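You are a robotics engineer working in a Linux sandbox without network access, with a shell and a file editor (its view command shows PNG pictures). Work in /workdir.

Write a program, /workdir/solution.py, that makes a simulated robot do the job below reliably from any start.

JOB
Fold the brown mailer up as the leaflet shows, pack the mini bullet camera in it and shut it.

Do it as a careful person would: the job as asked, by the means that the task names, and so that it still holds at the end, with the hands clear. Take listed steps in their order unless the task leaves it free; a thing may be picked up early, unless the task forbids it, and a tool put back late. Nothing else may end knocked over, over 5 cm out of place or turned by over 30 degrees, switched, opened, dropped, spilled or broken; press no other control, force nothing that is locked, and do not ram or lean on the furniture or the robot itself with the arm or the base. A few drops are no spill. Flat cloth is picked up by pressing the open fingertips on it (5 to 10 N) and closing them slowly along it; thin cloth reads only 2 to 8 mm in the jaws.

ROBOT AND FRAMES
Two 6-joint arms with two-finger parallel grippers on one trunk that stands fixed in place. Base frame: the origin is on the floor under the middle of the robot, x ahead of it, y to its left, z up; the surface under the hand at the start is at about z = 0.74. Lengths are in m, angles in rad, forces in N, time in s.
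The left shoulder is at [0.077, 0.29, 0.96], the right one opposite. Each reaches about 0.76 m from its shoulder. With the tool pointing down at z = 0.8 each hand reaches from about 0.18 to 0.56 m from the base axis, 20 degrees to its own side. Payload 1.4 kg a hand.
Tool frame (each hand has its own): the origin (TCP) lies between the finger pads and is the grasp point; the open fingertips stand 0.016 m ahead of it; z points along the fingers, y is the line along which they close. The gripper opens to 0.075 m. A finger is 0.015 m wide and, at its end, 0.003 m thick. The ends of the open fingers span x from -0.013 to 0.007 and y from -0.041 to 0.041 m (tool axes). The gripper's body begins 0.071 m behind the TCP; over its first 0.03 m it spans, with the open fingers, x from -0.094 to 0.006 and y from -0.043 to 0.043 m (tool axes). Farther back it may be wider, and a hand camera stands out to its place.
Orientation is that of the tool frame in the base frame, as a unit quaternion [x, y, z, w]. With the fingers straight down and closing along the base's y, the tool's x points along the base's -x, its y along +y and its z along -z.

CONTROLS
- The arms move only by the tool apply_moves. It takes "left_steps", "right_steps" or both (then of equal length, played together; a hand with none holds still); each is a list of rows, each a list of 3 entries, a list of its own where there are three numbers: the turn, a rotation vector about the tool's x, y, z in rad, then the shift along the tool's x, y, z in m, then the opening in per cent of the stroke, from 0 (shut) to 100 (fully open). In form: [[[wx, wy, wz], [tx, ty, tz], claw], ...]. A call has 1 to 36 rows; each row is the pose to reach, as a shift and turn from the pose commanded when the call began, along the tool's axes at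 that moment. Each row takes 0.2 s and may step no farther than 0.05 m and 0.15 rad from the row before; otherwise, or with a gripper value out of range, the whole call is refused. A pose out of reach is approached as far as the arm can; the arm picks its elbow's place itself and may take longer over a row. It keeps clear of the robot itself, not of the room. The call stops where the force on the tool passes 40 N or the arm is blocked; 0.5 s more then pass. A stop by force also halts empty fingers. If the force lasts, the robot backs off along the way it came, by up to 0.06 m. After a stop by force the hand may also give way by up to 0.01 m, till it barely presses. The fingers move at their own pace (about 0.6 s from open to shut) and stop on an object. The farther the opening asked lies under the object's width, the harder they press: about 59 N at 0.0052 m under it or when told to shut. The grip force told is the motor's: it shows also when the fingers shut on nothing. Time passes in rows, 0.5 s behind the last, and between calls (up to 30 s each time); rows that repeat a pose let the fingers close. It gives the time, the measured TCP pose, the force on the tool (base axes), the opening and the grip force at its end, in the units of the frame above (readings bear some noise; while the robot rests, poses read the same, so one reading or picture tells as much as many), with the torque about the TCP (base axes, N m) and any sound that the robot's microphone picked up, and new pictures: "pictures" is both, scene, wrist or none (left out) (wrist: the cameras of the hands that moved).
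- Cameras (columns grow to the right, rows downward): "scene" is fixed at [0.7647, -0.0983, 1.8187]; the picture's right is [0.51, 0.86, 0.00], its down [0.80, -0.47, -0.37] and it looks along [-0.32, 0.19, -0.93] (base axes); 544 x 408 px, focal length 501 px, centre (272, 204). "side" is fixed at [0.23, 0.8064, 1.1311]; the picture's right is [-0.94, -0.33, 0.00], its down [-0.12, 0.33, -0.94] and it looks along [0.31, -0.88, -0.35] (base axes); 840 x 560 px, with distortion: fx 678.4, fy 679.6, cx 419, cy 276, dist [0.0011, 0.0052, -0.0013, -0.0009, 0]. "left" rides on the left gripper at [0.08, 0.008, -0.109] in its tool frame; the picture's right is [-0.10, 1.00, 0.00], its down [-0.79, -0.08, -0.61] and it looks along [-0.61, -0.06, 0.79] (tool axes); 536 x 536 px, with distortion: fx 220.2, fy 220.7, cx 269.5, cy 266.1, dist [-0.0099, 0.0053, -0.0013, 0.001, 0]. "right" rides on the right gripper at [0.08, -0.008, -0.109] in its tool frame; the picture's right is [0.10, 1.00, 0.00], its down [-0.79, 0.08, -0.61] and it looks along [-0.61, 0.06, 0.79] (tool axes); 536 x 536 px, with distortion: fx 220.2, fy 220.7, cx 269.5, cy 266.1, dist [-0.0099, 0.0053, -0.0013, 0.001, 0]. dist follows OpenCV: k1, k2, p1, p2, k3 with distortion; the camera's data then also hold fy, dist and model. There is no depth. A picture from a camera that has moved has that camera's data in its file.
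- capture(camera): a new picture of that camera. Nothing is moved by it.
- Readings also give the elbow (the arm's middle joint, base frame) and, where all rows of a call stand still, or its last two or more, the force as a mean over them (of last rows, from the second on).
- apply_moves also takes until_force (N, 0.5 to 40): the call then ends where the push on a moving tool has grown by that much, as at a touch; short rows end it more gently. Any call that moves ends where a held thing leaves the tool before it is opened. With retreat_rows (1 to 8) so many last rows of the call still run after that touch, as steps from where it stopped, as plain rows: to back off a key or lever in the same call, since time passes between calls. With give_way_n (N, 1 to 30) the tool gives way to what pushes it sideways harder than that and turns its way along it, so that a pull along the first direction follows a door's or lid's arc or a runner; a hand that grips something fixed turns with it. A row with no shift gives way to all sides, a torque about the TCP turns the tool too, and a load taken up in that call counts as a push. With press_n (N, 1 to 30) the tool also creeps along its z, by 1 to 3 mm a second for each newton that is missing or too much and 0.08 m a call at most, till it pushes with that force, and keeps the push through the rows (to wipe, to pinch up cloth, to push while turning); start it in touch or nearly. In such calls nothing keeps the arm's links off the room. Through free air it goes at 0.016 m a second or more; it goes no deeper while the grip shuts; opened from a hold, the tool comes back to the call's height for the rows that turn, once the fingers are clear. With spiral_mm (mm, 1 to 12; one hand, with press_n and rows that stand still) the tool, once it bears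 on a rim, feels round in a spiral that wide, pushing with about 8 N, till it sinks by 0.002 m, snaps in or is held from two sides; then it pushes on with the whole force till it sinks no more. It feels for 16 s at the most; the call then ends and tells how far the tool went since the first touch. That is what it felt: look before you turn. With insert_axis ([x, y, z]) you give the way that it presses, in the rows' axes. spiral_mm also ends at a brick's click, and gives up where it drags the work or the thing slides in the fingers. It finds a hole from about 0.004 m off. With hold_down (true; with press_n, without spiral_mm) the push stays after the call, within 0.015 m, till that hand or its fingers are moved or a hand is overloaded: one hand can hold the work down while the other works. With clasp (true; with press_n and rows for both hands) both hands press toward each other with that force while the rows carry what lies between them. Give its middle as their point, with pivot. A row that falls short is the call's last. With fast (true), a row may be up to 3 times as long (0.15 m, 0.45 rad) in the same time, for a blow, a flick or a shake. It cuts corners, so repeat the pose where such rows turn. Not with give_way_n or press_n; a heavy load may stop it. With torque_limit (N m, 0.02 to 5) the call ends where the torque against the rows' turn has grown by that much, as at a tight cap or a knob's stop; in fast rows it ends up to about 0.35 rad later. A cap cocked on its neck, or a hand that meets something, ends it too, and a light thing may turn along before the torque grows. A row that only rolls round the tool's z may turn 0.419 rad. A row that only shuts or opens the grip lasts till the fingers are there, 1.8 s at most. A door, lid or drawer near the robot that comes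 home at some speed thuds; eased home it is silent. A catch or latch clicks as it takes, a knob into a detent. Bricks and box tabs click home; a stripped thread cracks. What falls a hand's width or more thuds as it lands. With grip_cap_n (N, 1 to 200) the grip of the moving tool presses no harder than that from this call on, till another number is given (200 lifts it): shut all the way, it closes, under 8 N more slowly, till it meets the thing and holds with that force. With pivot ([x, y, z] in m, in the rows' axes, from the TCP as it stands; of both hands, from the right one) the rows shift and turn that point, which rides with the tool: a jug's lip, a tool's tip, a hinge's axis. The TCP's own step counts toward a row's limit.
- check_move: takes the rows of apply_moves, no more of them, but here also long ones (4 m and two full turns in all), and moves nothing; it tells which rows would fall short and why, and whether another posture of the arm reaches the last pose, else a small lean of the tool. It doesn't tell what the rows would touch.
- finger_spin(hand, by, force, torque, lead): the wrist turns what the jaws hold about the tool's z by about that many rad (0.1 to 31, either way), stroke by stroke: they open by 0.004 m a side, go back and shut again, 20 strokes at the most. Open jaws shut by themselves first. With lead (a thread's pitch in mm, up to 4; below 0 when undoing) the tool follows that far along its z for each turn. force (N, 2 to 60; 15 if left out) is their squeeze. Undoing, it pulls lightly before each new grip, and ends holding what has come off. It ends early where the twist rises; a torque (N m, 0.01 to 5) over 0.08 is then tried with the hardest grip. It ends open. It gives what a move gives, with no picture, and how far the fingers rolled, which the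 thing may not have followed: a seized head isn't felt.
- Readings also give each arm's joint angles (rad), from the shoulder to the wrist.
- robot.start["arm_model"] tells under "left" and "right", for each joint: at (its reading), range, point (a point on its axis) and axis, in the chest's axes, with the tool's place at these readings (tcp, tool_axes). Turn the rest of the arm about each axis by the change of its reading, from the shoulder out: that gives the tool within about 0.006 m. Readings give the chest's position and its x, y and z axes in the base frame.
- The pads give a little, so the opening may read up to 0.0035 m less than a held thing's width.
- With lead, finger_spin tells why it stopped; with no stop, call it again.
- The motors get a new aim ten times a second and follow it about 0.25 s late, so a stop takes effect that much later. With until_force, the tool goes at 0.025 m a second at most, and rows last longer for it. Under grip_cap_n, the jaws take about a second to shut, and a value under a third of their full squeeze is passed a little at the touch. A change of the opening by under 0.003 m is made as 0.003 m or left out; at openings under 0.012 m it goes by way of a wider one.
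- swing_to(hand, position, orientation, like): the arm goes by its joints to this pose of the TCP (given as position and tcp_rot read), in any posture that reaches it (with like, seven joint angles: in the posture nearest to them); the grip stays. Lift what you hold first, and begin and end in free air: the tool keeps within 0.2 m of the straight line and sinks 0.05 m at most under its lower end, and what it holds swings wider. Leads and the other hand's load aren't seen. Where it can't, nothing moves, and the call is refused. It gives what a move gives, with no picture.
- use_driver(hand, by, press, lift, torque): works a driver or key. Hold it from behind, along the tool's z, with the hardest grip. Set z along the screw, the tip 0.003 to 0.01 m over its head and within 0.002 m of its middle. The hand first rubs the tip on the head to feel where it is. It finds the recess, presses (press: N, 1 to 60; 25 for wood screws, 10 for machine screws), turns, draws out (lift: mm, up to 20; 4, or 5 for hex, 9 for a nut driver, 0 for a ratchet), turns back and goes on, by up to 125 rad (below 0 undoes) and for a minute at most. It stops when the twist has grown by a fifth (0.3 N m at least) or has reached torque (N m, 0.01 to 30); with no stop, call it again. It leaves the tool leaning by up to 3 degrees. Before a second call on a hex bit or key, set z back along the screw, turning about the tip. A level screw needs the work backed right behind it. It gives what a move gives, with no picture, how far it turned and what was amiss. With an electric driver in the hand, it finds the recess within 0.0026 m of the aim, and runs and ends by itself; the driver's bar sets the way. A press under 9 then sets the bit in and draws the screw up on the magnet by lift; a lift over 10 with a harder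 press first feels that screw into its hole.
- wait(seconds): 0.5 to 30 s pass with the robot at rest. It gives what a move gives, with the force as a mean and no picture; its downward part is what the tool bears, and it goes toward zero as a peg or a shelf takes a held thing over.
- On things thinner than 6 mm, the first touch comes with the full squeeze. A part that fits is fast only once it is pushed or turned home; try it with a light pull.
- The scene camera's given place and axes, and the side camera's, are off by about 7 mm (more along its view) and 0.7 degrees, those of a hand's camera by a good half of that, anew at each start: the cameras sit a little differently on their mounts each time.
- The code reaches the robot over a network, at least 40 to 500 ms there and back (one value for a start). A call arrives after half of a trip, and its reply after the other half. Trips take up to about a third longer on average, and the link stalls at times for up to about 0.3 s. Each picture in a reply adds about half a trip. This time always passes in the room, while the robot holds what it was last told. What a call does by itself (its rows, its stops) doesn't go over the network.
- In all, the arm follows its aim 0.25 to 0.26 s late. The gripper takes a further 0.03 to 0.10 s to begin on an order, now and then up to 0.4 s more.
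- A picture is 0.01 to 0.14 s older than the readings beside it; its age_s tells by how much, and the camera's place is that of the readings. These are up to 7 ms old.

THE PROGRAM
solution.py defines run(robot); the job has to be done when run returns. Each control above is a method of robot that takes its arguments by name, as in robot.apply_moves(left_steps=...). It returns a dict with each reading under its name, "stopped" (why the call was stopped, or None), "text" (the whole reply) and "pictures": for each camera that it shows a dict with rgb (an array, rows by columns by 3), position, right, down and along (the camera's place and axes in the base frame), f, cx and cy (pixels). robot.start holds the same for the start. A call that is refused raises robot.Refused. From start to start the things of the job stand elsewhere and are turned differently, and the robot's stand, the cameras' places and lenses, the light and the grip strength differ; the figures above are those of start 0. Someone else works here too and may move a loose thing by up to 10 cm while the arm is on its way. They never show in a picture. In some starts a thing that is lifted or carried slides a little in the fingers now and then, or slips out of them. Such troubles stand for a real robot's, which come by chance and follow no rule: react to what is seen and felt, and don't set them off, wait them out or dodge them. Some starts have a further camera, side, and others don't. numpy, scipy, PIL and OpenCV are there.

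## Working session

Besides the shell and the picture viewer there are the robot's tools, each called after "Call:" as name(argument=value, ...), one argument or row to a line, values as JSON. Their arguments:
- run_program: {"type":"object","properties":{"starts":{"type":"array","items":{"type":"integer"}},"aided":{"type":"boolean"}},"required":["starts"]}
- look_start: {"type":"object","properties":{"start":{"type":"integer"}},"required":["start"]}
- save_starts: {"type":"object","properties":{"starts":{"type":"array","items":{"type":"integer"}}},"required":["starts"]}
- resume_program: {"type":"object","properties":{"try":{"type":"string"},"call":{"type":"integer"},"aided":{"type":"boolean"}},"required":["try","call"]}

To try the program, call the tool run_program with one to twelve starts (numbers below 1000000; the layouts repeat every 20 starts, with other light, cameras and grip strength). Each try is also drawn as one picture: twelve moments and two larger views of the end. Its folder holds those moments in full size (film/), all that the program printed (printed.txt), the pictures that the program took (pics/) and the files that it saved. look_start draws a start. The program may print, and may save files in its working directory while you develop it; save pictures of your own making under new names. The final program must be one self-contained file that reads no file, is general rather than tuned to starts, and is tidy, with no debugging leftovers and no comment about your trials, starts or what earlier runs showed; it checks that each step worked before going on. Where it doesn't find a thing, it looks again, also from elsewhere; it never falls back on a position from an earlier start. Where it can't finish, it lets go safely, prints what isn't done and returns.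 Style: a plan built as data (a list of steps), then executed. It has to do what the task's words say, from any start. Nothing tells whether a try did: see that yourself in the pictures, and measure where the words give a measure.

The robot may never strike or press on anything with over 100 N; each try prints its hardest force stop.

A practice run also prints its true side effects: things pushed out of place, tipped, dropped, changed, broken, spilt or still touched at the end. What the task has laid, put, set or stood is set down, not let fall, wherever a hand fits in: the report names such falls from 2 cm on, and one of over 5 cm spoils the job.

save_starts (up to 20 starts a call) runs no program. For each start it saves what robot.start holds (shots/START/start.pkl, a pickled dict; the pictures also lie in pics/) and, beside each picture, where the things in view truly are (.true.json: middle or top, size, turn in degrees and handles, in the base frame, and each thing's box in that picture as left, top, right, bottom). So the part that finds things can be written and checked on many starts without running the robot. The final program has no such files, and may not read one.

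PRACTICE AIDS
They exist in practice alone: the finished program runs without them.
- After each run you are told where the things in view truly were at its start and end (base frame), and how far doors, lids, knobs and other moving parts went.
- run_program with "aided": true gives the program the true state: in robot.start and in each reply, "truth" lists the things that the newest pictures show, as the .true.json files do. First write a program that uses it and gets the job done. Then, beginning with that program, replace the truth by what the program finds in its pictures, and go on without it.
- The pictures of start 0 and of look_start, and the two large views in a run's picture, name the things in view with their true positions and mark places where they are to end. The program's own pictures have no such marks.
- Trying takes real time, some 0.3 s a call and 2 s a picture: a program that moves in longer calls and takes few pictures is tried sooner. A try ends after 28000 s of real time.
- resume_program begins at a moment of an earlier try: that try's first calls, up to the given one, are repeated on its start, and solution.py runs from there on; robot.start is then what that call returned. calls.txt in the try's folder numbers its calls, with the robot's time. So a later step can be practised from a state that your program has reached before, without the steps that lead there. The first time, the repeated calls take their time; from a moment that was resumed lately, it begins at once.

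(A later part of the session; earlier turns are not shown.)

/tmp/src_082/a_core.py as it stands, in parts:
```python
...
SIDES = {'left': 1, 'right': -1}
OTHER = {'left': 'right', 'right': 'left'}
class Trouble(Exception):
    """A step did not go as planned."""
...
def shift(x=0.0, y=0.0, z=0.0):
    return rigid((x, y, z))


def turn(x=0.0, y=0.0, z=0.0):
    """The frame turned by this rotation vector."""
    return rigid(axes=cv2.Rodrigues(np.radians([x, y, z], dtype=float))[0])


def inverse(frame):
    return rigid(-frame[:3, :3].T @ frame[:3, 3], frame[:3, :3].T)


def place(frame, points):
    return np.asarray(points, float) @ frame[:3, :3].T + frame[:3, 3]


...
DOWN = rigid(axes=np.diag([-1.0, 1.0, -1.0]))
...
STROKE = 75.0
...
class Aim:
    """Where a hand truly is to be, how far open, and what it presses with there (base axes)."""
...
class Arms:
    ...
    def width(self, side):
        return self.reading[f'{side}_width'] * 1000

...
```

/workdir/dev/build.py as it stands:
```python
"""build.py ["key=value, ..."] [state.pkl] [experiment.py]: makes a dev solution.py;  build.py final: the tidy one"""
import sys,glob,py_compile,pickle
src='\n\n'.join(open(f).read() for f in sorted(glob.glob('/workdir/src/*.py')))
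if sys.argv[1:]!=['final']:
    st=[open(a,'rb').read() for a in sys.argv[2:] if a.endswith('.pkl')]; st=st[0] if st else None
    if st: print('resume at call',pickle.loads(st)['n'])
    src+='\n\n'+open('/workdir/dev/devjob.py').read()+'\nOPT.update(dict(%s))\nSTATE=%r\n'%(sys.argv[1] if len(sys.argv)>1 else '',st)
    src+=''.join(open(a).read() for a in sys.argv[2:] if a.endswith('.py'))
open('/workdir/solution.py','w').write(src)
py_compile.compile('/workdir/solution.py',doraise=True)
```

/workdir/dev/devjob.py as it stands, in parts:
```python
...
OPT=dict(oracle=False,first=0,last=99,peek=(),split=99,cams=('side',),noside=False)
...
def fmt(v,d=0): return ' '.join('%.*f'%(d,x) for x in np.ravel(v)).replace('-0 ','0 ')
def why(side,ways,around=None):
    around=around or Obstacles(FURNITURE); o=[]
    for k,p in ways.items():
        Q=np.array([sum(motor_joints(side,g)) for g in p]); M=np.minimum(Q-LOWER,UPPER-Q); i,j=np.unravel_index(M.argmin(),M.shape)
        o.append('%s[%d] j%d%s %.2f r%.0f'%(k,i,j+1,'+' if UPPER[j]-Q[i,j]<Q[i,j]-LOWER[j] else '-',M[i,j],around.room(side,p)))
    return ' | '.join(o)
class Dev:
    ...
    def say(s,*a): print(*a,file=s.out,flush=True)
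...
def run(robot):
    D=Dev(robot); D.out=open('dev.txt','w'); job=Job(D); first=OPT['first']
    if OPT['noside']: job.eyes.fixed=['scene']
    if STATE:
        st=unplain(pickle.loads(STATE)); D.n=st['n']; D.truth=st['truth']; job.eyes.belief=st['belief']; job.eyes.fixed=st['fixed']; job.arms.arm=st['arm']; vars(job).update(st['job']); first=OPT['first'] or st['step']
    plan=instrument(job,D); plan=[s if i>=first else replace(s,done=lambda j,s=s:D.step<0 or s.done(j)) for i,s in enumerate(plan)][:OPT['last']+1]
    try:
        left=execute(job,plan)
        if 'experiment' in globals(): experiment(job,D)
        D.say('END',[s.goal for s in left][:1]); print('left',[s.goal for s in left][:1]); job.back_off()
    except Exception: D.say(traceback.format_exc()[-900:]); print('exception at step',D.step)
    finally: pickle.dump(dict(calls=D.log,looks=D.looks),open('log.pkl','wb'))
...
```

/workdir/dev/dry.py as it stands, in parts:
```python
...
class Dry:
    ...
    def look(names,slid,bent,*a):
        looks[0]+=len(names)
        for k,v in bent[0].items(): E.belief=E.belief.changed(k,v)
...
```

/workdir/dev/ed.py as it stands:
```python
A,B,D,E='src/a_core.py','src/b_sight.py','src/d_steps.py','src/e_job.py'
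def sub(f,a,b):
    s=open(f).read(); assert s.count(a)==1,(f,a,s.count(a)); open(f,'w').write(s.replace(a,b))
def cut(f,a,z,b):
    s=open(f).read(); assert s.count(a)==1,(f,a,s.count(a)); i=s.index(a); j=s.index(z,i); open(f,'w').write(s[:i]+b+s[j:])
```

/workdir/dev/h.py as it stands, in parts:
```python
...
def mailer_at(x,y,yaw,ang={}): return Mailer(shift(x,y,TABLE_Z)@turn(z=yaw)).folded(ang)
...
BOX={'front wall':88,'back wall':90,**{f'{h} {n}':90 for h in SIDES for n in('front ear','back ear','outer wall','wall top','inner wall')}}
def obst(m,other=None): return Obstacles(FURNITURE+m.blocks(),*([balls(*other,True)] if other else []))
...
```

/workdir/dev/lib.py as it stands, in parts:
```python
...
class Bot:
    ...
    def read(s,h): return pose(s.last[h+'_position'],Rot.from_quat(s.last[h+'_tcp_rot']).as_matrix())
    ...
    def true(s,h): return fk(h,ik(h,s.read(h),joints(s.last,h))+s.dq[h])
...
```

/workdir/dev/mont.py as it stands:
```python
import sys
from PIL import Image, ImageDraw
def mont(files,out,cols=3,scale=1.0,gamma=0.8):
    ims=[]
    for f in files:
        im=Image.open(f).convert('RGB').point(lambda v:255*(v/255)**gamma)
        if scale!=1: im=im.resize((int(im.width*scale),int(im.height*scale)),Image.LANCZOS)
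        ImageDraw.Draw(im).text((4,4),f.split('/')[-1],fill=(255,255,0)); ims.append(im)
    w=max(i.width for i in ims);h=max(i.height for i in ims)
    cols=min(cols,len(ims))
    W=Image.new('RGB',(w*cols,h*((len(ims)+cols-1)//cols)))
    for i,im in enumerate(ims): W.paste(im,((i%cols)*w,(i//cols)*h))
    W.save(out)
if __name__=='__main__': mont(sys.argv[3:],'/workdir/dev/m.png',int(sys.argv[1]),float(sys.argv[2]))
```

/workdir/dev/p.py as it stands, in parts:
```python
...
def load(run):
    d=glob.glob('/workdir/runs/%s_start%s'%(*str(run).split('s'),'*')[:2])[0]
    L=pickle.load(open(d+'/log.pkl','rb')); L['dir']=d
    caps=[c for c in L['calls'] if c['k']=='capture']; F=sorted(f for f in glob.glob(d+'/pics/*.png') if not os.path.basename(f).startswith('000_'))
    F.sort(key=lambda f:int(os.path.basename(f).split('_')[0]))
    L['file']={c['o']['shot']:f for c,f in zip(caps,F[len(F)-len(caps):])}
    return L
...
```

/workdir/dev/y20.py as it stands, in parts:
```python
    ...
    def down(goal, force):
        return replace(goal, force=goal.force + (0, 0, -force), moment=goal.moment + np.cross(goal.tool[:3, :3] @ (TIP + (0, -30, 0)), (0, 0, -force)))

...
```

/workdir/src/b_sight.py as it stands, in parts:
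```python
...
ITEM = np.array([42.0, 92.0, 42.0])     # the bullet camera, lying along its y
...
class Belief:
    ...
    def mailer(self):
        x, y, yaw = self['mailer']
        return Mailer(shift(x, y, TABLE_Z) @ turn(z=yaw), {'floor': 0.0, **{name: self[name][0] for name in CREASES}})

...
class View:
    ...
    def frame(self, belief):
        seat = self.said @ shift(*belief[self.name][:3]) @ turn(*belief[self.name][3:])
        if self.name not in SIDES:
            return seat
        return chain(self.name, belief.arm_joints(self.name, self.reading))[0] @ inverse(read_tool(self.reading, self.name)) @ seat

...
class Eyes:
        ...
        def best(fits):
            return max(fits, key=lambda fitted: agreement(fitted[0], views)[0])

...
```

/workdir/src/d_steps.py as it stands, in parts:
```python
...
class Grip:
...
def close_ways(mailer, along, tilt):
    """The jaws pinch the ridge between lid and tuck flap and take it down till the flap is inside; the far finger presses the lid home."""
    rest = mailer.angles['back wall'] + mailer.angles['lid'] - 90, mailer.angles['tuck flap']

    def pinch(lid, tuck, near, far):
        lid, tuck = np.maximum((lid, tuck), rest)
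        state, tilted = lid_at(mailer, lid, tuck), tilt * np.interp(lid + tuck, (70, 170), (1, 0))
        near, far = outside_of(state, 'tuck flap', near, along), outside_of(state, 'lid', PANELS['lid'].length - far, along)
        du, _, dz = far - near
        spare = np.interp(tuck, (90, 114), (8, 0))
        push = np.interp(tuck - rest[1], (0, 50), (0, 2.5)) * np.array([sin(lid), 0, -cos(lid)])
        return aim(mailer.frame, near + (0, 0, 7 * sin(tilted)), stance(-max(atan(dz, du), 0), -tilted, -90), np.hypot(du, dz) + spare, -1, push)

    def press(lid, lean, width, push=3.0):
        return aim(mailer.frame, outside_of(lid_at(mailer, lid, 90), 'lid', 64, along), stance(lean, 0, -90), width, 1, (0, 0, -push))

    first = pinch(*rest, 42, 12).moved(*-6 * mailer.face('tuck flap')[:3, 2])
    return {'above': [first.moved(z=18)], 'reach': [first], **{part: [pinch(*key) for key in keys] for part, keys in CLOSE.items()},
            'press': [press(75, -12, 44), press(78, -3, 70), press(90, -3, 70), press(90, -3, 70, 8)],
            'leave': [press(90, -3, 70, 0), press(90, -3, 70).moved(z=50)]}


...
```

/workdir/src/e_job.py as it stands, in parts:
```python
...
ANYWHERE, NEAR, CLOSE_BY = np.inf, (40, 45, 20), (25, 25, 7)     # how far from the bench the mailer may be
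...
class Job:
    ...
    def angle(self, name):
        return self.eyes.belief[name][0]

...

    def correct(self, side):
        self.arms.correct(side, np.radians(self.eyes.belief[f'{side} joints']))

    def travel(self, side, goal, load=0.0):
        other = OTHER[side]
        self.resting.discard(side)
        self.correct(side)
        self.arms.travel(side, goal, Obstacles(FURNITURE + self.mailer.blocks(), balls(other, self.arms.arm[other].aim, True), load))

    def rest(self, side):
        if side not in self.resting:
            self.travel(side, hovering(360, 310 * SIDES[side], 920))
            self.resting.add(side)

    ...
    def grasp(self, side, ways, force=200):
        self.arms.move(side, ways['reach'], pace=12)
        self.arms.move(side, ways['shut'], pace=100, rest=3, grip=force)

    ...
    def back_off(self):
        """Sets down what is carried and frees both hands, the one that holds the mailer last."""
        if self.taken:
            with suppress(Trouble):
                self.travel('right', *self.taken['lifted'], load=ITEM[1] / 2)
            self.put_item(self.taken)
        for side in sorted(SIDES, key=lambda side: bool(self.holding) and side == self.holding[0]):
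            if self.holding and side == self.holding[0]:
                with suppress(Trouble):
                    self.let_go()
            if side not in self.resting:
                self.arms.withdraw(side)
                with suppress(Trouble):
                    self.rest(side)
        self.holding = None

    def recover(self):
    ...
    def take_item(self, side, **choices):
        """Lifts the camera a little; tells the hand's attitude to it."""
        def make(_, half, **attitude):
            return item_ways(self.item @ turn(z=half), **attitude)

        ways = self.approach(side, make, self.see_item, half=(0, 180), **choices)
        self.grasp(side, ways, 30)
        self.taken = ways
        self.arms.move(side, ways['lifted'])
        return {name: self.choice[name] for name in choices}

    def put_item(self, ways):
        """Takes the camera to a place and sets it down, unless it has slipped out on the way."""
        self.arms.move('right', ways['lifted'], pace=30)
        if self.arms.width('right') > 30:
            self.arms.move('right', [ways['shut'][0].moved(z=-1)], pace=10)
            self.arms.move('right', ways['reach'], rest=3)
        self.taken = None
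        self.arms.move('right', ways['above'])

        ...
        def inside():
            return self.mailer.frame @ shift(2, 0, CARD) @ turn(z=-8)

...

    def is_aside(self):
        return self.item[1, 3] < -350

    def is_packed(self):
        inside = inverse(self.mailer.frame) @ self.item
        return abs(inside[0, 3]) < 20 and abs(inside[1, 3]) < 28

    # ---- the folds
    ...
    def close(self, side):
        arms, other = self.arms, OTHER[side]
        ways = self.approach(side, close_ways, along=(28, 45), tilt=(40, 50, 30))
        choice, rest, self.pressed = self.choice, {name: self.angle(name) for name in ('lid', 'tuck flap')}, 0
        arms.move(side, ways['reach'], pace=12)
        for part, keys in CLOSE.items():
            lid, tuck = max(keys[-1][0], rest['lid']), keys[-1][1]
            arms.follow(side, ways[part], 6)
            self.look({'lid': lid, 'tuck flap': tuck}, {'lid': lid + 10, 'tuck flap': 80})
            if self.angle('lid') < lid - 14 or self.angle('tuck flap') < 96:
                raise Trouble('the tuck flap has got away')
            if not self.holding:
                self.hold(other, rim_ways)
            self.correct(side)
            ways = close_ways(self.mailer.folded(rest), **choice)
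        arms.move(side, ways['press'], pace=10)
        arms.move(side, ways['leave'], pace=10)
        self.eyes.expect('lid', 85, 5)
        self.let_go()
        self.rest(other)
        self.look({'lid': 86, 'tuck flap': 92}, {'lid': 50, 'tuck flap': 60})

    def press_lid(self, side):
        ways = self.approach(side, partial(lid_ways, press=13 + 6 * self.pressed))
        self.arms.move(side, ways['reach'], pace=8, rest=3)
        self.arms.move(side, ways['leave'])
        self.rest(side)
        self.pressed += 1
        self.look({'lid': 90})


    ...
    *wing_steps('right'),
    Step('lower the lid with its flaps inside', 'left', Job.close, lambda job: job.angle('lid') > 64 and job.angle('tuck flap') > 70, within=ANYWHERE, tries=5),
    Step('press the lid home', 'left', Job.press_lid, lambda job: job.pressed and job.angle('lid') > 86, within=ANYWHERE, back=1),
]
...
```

```bash
cd /workdir && for d in runs/091_start*; do echo -n "${d: -2}: "; awk '/^S[0-9]+ /{s=$1; printf "%s ", s} /^  L/{printf "."} END{print ""}' $d/dev.txt | sed 's/S//g; s/ \././g' ; done; cat dev/show.py | head -20
```

```text
62: 0 1 2..3..4....5......6....7 8....9..10..11....12..13..14.....15..16.....17..18..19....20..21..22....23..24......25..
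71: 0 1 2......3..4....5......6....7 8....9..10..11....12..13..14.....15..16.....17..16..17..18..19....20..21..22....23..24............25..
72: 0 1 2..3..4....5..6....7 8....9..10..11....12..13..14.....15..16.....17..18..19....20..21..22....23..24......25..
73: 0 1 2......3..4....5......6....7 8....9..10..11....12..13..14.....15..16.....17..18..19......20..21..22....23..24.........25..
74: 0 1 2....3..4....5........6....7 8....9..10..11....12..13..14.....15..16.....17..18..19....20..21..22....23..24......25..
76: 0 1 2..3..4....5....6....7 8....9..10..11....12..13..14.....15..16.....17..18..19....20..21..22....23..24......25..24 25..24 25..24 25 
77: 0 1 2..3..4....5......6....7 8....9..10..11....12..13..14.....15..16.........17..18....19....20..21..22....23..24......25..
79: 0 1 2..3..4....5..........6....7 8....9..10..11....12..13..14.....13 14..15..16.....17..18..19....20..21..22....23..24......25..
80: 0 1 2....3..4....5......6....7 8....9..10..11....12..13......14.....15..16.....17..18..19......20..21..22....23..24......25..24 25..
"""show.py run look... : the pictures of these looks with the fitted edges"""
exec(open('/workdir/dev/p.py').read())
L=load(sys.argv[1]); O=[]
for i in sys.argv[2:]:
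    b=unplain(L['looks'][int(i)]['after'])
    for v in views_of(L,int(i)): im=draw(v,b,380); cv2.putText(im,'L%s %s'%(i,v.name),(3,12),0,.4,(0,255,255)); O.append(im)
sheet(O,4)
```

```bash
cd /workdir && awk '/^S18/{p=1} /^S19/{p=0} p' runs/091_start77/dev.txt | cut -c1-150; python3 - <<'EOF'
import pickle,numpy as np
L=pickle.load(open('/workdir/runs/091_start77/log.pkl','rb'))
for c in L['calls']:
    if 388<=c['n']<=404:
        o=c['o']; it=[t for t in o.get('truth',[]) if 'camera' in t['name']]
        print(c['n'],c['k'],list(c['a'])[:1],o.get('t'),o.get('right_position'),o.get('right_width'),o.get('right_contact_force'),o.get('stopped'),[(t['centre'],t['yaw']) for t in it])
EOF
```

```text
S18 #386 pack the bullet camera
  I55 item 411 -414 0 true 411 -418 761 -180
  L56 #400 sr q0.84 0s |  @429 21 2 | d 2 4 -0  
  I57 item None true 330 -414 761 174
  I58 item None true 330 -414 761 174
  I59 item 332 -412 176 true 330 -414 761 174
  L60 #411 slr q0.98 0s |  @429 21 2 | d 2 3 -0  
  I61 item 332 -406 176 true 330 -414 761 174
  L62 #421 sr q0.91 0s |  @429 21 2 | d 1 3 0  
  I63 item 436 33 176 true 437 27 764 -6
  L64 #429 slr q0.92 0s |  @428 21 2 | d 3 3 -0  
388 apply_moves ['left_steps'] 672.2 [0.3582, -0.3137, 0.9235] 0.0752 [0.0, 0.2, -0.8] None [([0.411, -0.418, 0.761], -180.0)]
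389 apply_moves ['left_steps'] 675.3 [0.3583, -0.3138, 0.9237] 0.0752 [0.4, 0.6, -1.5] None [([0.411, -0.418, 0.761], -180.0)]
390 apply_moves ['right_steps'] 678.7 [0.4122, -0.4153, 0.9161] 0.072 [-2.4, 0.6, -0.1] None [([0.411, -0.418, 0.761], -180.0)]
391 capture ['camera'] None None None None None [([0.411, -0.418, 0.761], -180.0)]
392 apply_moves ['right_steps'] 680.0 [0.4065, -0.4126, 0.913] 0.072 [2.6, -0.1, 0.2] None [([0.411, -0.418, 0.761], -180.0)]
393 apply_moves ['right_steps'] 683.5 [0.4072, -0.4121, 0.7649] 0.072 [0.8, 0.0, 0.9] None [([0.33, -0.414, 0.761], 174.0)]
394 apply_moves ['right_steps'] 687.7 [0.4058, -0.4114, 0.7626] 0.0008 [-2.0, 0.4, 0.0] None [([0.33, -0.414, 0.761], 174.0)]
395 apply_moves ['right_steps'] 689.0 [0.4082, -0.4124, 0.7894] 0.0008 [-0.2, 0.0, -1.4] None [([0.33, -0.414, 0.761], 174.0)]
396 apply_moves ['right_steps'] 694.5 [0.4389, -0.1614, 0.7922] 0.0008 [-2.4, -1.2, -0.3] None [([0.33, -0.414, 0.761], 174.0)]
397 apply_moves ['right_steps'] 697.1 [0.4369, 0.0168, 0.8528] 0.0008 [-1.9, -2.7, -0.8] None [([0.33, -0.414, 0.761], 174.0)]
398 swing_to ['hand'] 698.0 [0.4381, 0.0183, 0.8521] 0.0008 [-2.0, -2.0, -0.6] None [([0.33, -0.414, 0.761], 174.0)]
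399 capture ['camera'] None None None None None [([0.33, -0.414, 0.761], 174.0)]
400 capture ['camera'] None None None None None [([0.33, -0.414, 0.761], 174.0)]
401 apply_moves ['right_steps'] 700.0 [0.4342, 0.0185, 0.8488] 0.0008 [2.0, 1.3, -0.6] None [([0.33, -0.414, 0.761], 174.0)]
402 apply_moves ['right_steps'] 701.8 [0.4329, 0.0178, 0.9131] 0.056 [-0.1, -0.9, -1.6] None [([0.33, -0.414, 0.761], 174.0)]
403 capture ['camera'] None None None None None [([0.33, -0.414, 0.761], 174.0)]
404 capture ['camera'] None None None None None [([0.33, -0.414, 0.761], 174.0)]
```

```bash
cd /workdir && python3 - <<'EOF'
import json,glob,collections
for n in range(20):
    S={}
    for f in glob.glob(f'shots/{n}/pics/*.true.json'):
        for t in json.load(open(f))['things']:
            if 'brown mailer' not in t['name']: S[t['name']]=[round(x*1e3) for x in t.get('centre',[0,0])[:2]]
    print(n,S)
EOF
python3 dev/mont.py 5 0.42 $(for n in $(seq 0 19); do echo shots/$n/pics/000_scene.png; done)
```

```text
0 {'mini bullet camera': [537, -235]}
1 {'mini bullet camera': [375, -235]}
2 {'mini bullet camera': [378, -123]}
3 {'mini bullet camera': [518, -122]}
4 {'mini bullet camera': [474, -111]}
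5 {'mini bullet camera': [393, -268]}
6 {'mini bullet camera': [474, -173]}
7 {'mini bullet camera': [467, -106]}
8 {'mini bullet camera': [475, -231]}
9 {'mini bullet camera': [512, -253]}
10 {'mini bullet camera': [366, -136]}
11 {'mini bullet camera': [477, -78]}
12 {'mini bullet camera': [440, -147]}
13 {'mini bullet camera': [435, -58]}
14 {'mini bullet camera': [545, -183]}
15 {'mini bullet camera': [467, -154]}
16 {'mini bullet camera': [511, -97]}
17 {'mini bullet camera': [576, -187]}
18 {'mini bullet camera': [376, -156]}
19 {'mini bullet camera': [472, -114]}
```

View /workdir/dev/m.png

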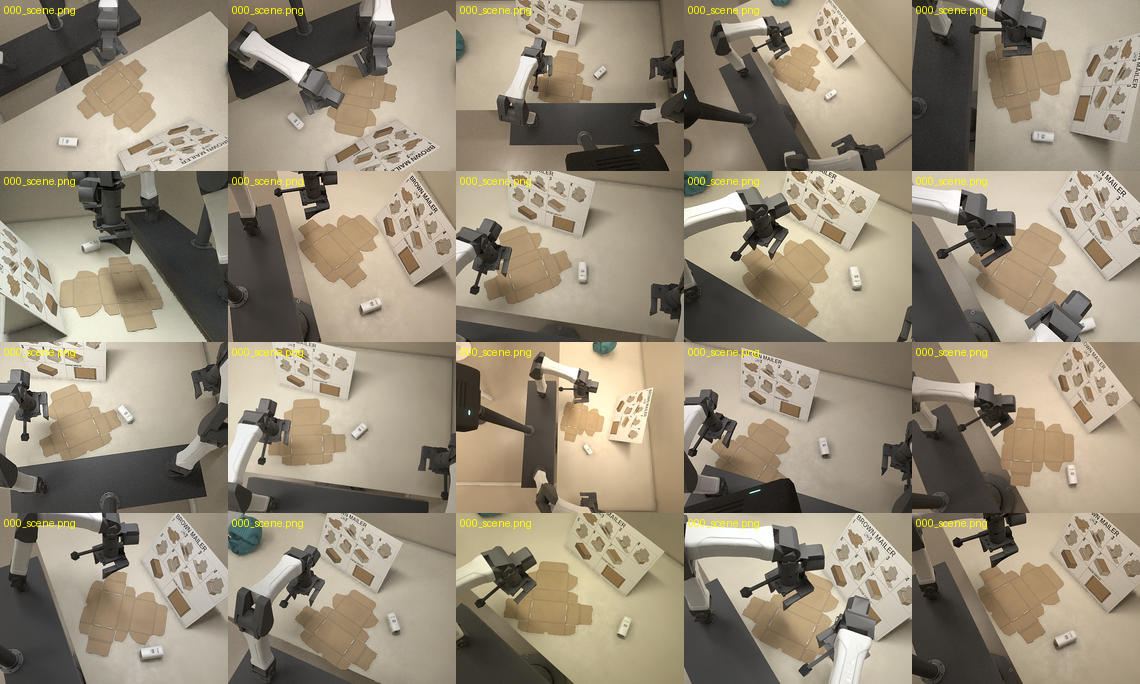

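```bash
cd /workdir && cat > /tmp/e.py <<'EOF'
exec(open('dev/ed.py').read())
sub(E,"""    def correct(self, side):
        self.arms.correct""","""    def look_across(self, side, *outcomes):
        \"\"\"Looks from low beside the mailer, where a gap under the lid shows best.\"\"\"
        s = SIDES[side]
        self.rest(OTHER[side])
        self.travel(side, Aim(shift(*self.mailer.frame[:3, 3] + (-20, s * 190, 100)) @ turn(z=-s * 90) @ DOWN, STROKE))
        self.look(*outcomes, hands=[side])

    def correct(self, side):
        self.arms.correct""")
sub(E,"""        self.rest(other)
        self.look({'lid': 86, 'tuck flap': 92}, {'lid': 50, 'tuck flap': 60})""","""        self.look_across(side, {'lid': 86, 'tuck flap': 92}, {'lid': 50, 'tuck flap': 85})""")
sub(E,"""        self.rest(side)
        self.pressed += 1
        self.look({'lid': 90})""","""        self.pressed += 1
        self.look_across(side, {'lid': 90, 'tuck flap': 90})""")
sub(E,"""        self.grasp(side, ways, 30)
""","""        self.grasp(side, ways, 30)
        if not self.has_item():
            raise Trouble('the bullet camera is not between the fingers')
""")
sub(E,"        if self.arms.width('right') > 30:\n","        if self.has_item():\n")
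sub(E,"""    def is_aside(self):""","""    def has_item(self):
        return self.arms.width('right') > ITEM[0] - 12

    def is_aside(self):""")
sub(E,"""        inside = inverse(self.mailer.frame) @ self.item
        return abs(inside[0, 3]) < 20 and abs(inside[1, 3]) < 28
""","""        \"\"\"The camera lies inside, clear of where the lid's flaps go down.\"\"\"
        corners = place(inverse(self.mailer.frame) @ self.item, [ITEM * (x, y, 0) for x, y in product((-0.5, 0.5), repeat=2)])
        return np.all((corners[:, :2] > (-42, -78)) & (corners[:, :2] < (58, 78)))
""")
sub(D,"press(90, -3, 70, 8)]","press(90, -3, 70, 15)]")
EOF
python3 /tmp/e.py; python3 dev/dry.py 0 2 13 17 | cut -c1-200; cat > /tmp/t.py <<'EOF'
exec(open('/workdir/dev/h.py').read())
for x,y,yaw in ((425,20,-2),(385,-20,-10),(465,60,10),(500,20,0),(340,0,20)):
    m=mailer_at(x,y,yaw,{**BOX,'lid':90,'tuck flap':90,'left lid wing':90,'right lid wing':90})
    g=Aim(shift(*m.frame[:3, 3] + (-20, 190, 100)) @ turn(z=-90) @ DOWN, STROKE)
    print(why('left',{'v':[g]},obst(m)), fmt(place(g.tool,(80,8,-109))))
EOF
python3 /tmp/t.py
```

```text
0 [] rows 2277 pics 159 4s | S17:0.98/5
2 [] rows 2278 pics 159 4s | S17:0.98/5
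13 [] rows 2274 pics 159 4s | S17:0.98/5
17 [] rows 2271 pics 159 4s | S17:0.98/5
v[0] j4+ 0.67 r109 413 290 949
v[0] j4+ 0.70 r109 373 250 949
v[0] j4+ 0.61 r109 453 330 949
v[0] j4+ 0.50 r109 488 290 949
v[0] j4+ 0.77 r106 328 270 949
```

```bash
cd /workdir && cat > /tmp/e.py <<'EOF'
exec(open('dev/ed.py').read())
sub(E,"lambda job: job.angle('lid') > 64 and job.angle('tuck flap') > 70, within=ANYWHERE, tries=5),","partial(Job.is_shut, least=64), within=ANYWHERE, tries=5),")
sub(E,"lambda job: job.pressed and job.angle('lid') > 86, within=ANYWHERE, back=1),","lambda job: job.pressed and job.is_shut(86), within=ANYWHERE, back=1, tries=4),")
sub(E,"""    def press_lid(self, side):""","""    def is_shut(self, least):
        return self.angle('lid') > least and self.angle('tuck flap') > 70

    def press_lid(self, side):""")
sub(E,"press=13 + 6 * self.pressed","press=min(13 + 6 * self.pressed, 25)")
sub('dev/devjob.py',"    if OPT['noside']: job.eyes.fixed=['scene']","    if OPT['noside'] is True or OPT['noside']=='half' and robot.start['pictures']['scene']['rgb'].sum()%2: job.eyes.fixed=['scene']; D.say('NOSIDE')")
EOF
python3 /tmp/e.py; python3 dev/build.py "noside='half'"
```

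```text
(no output)
```

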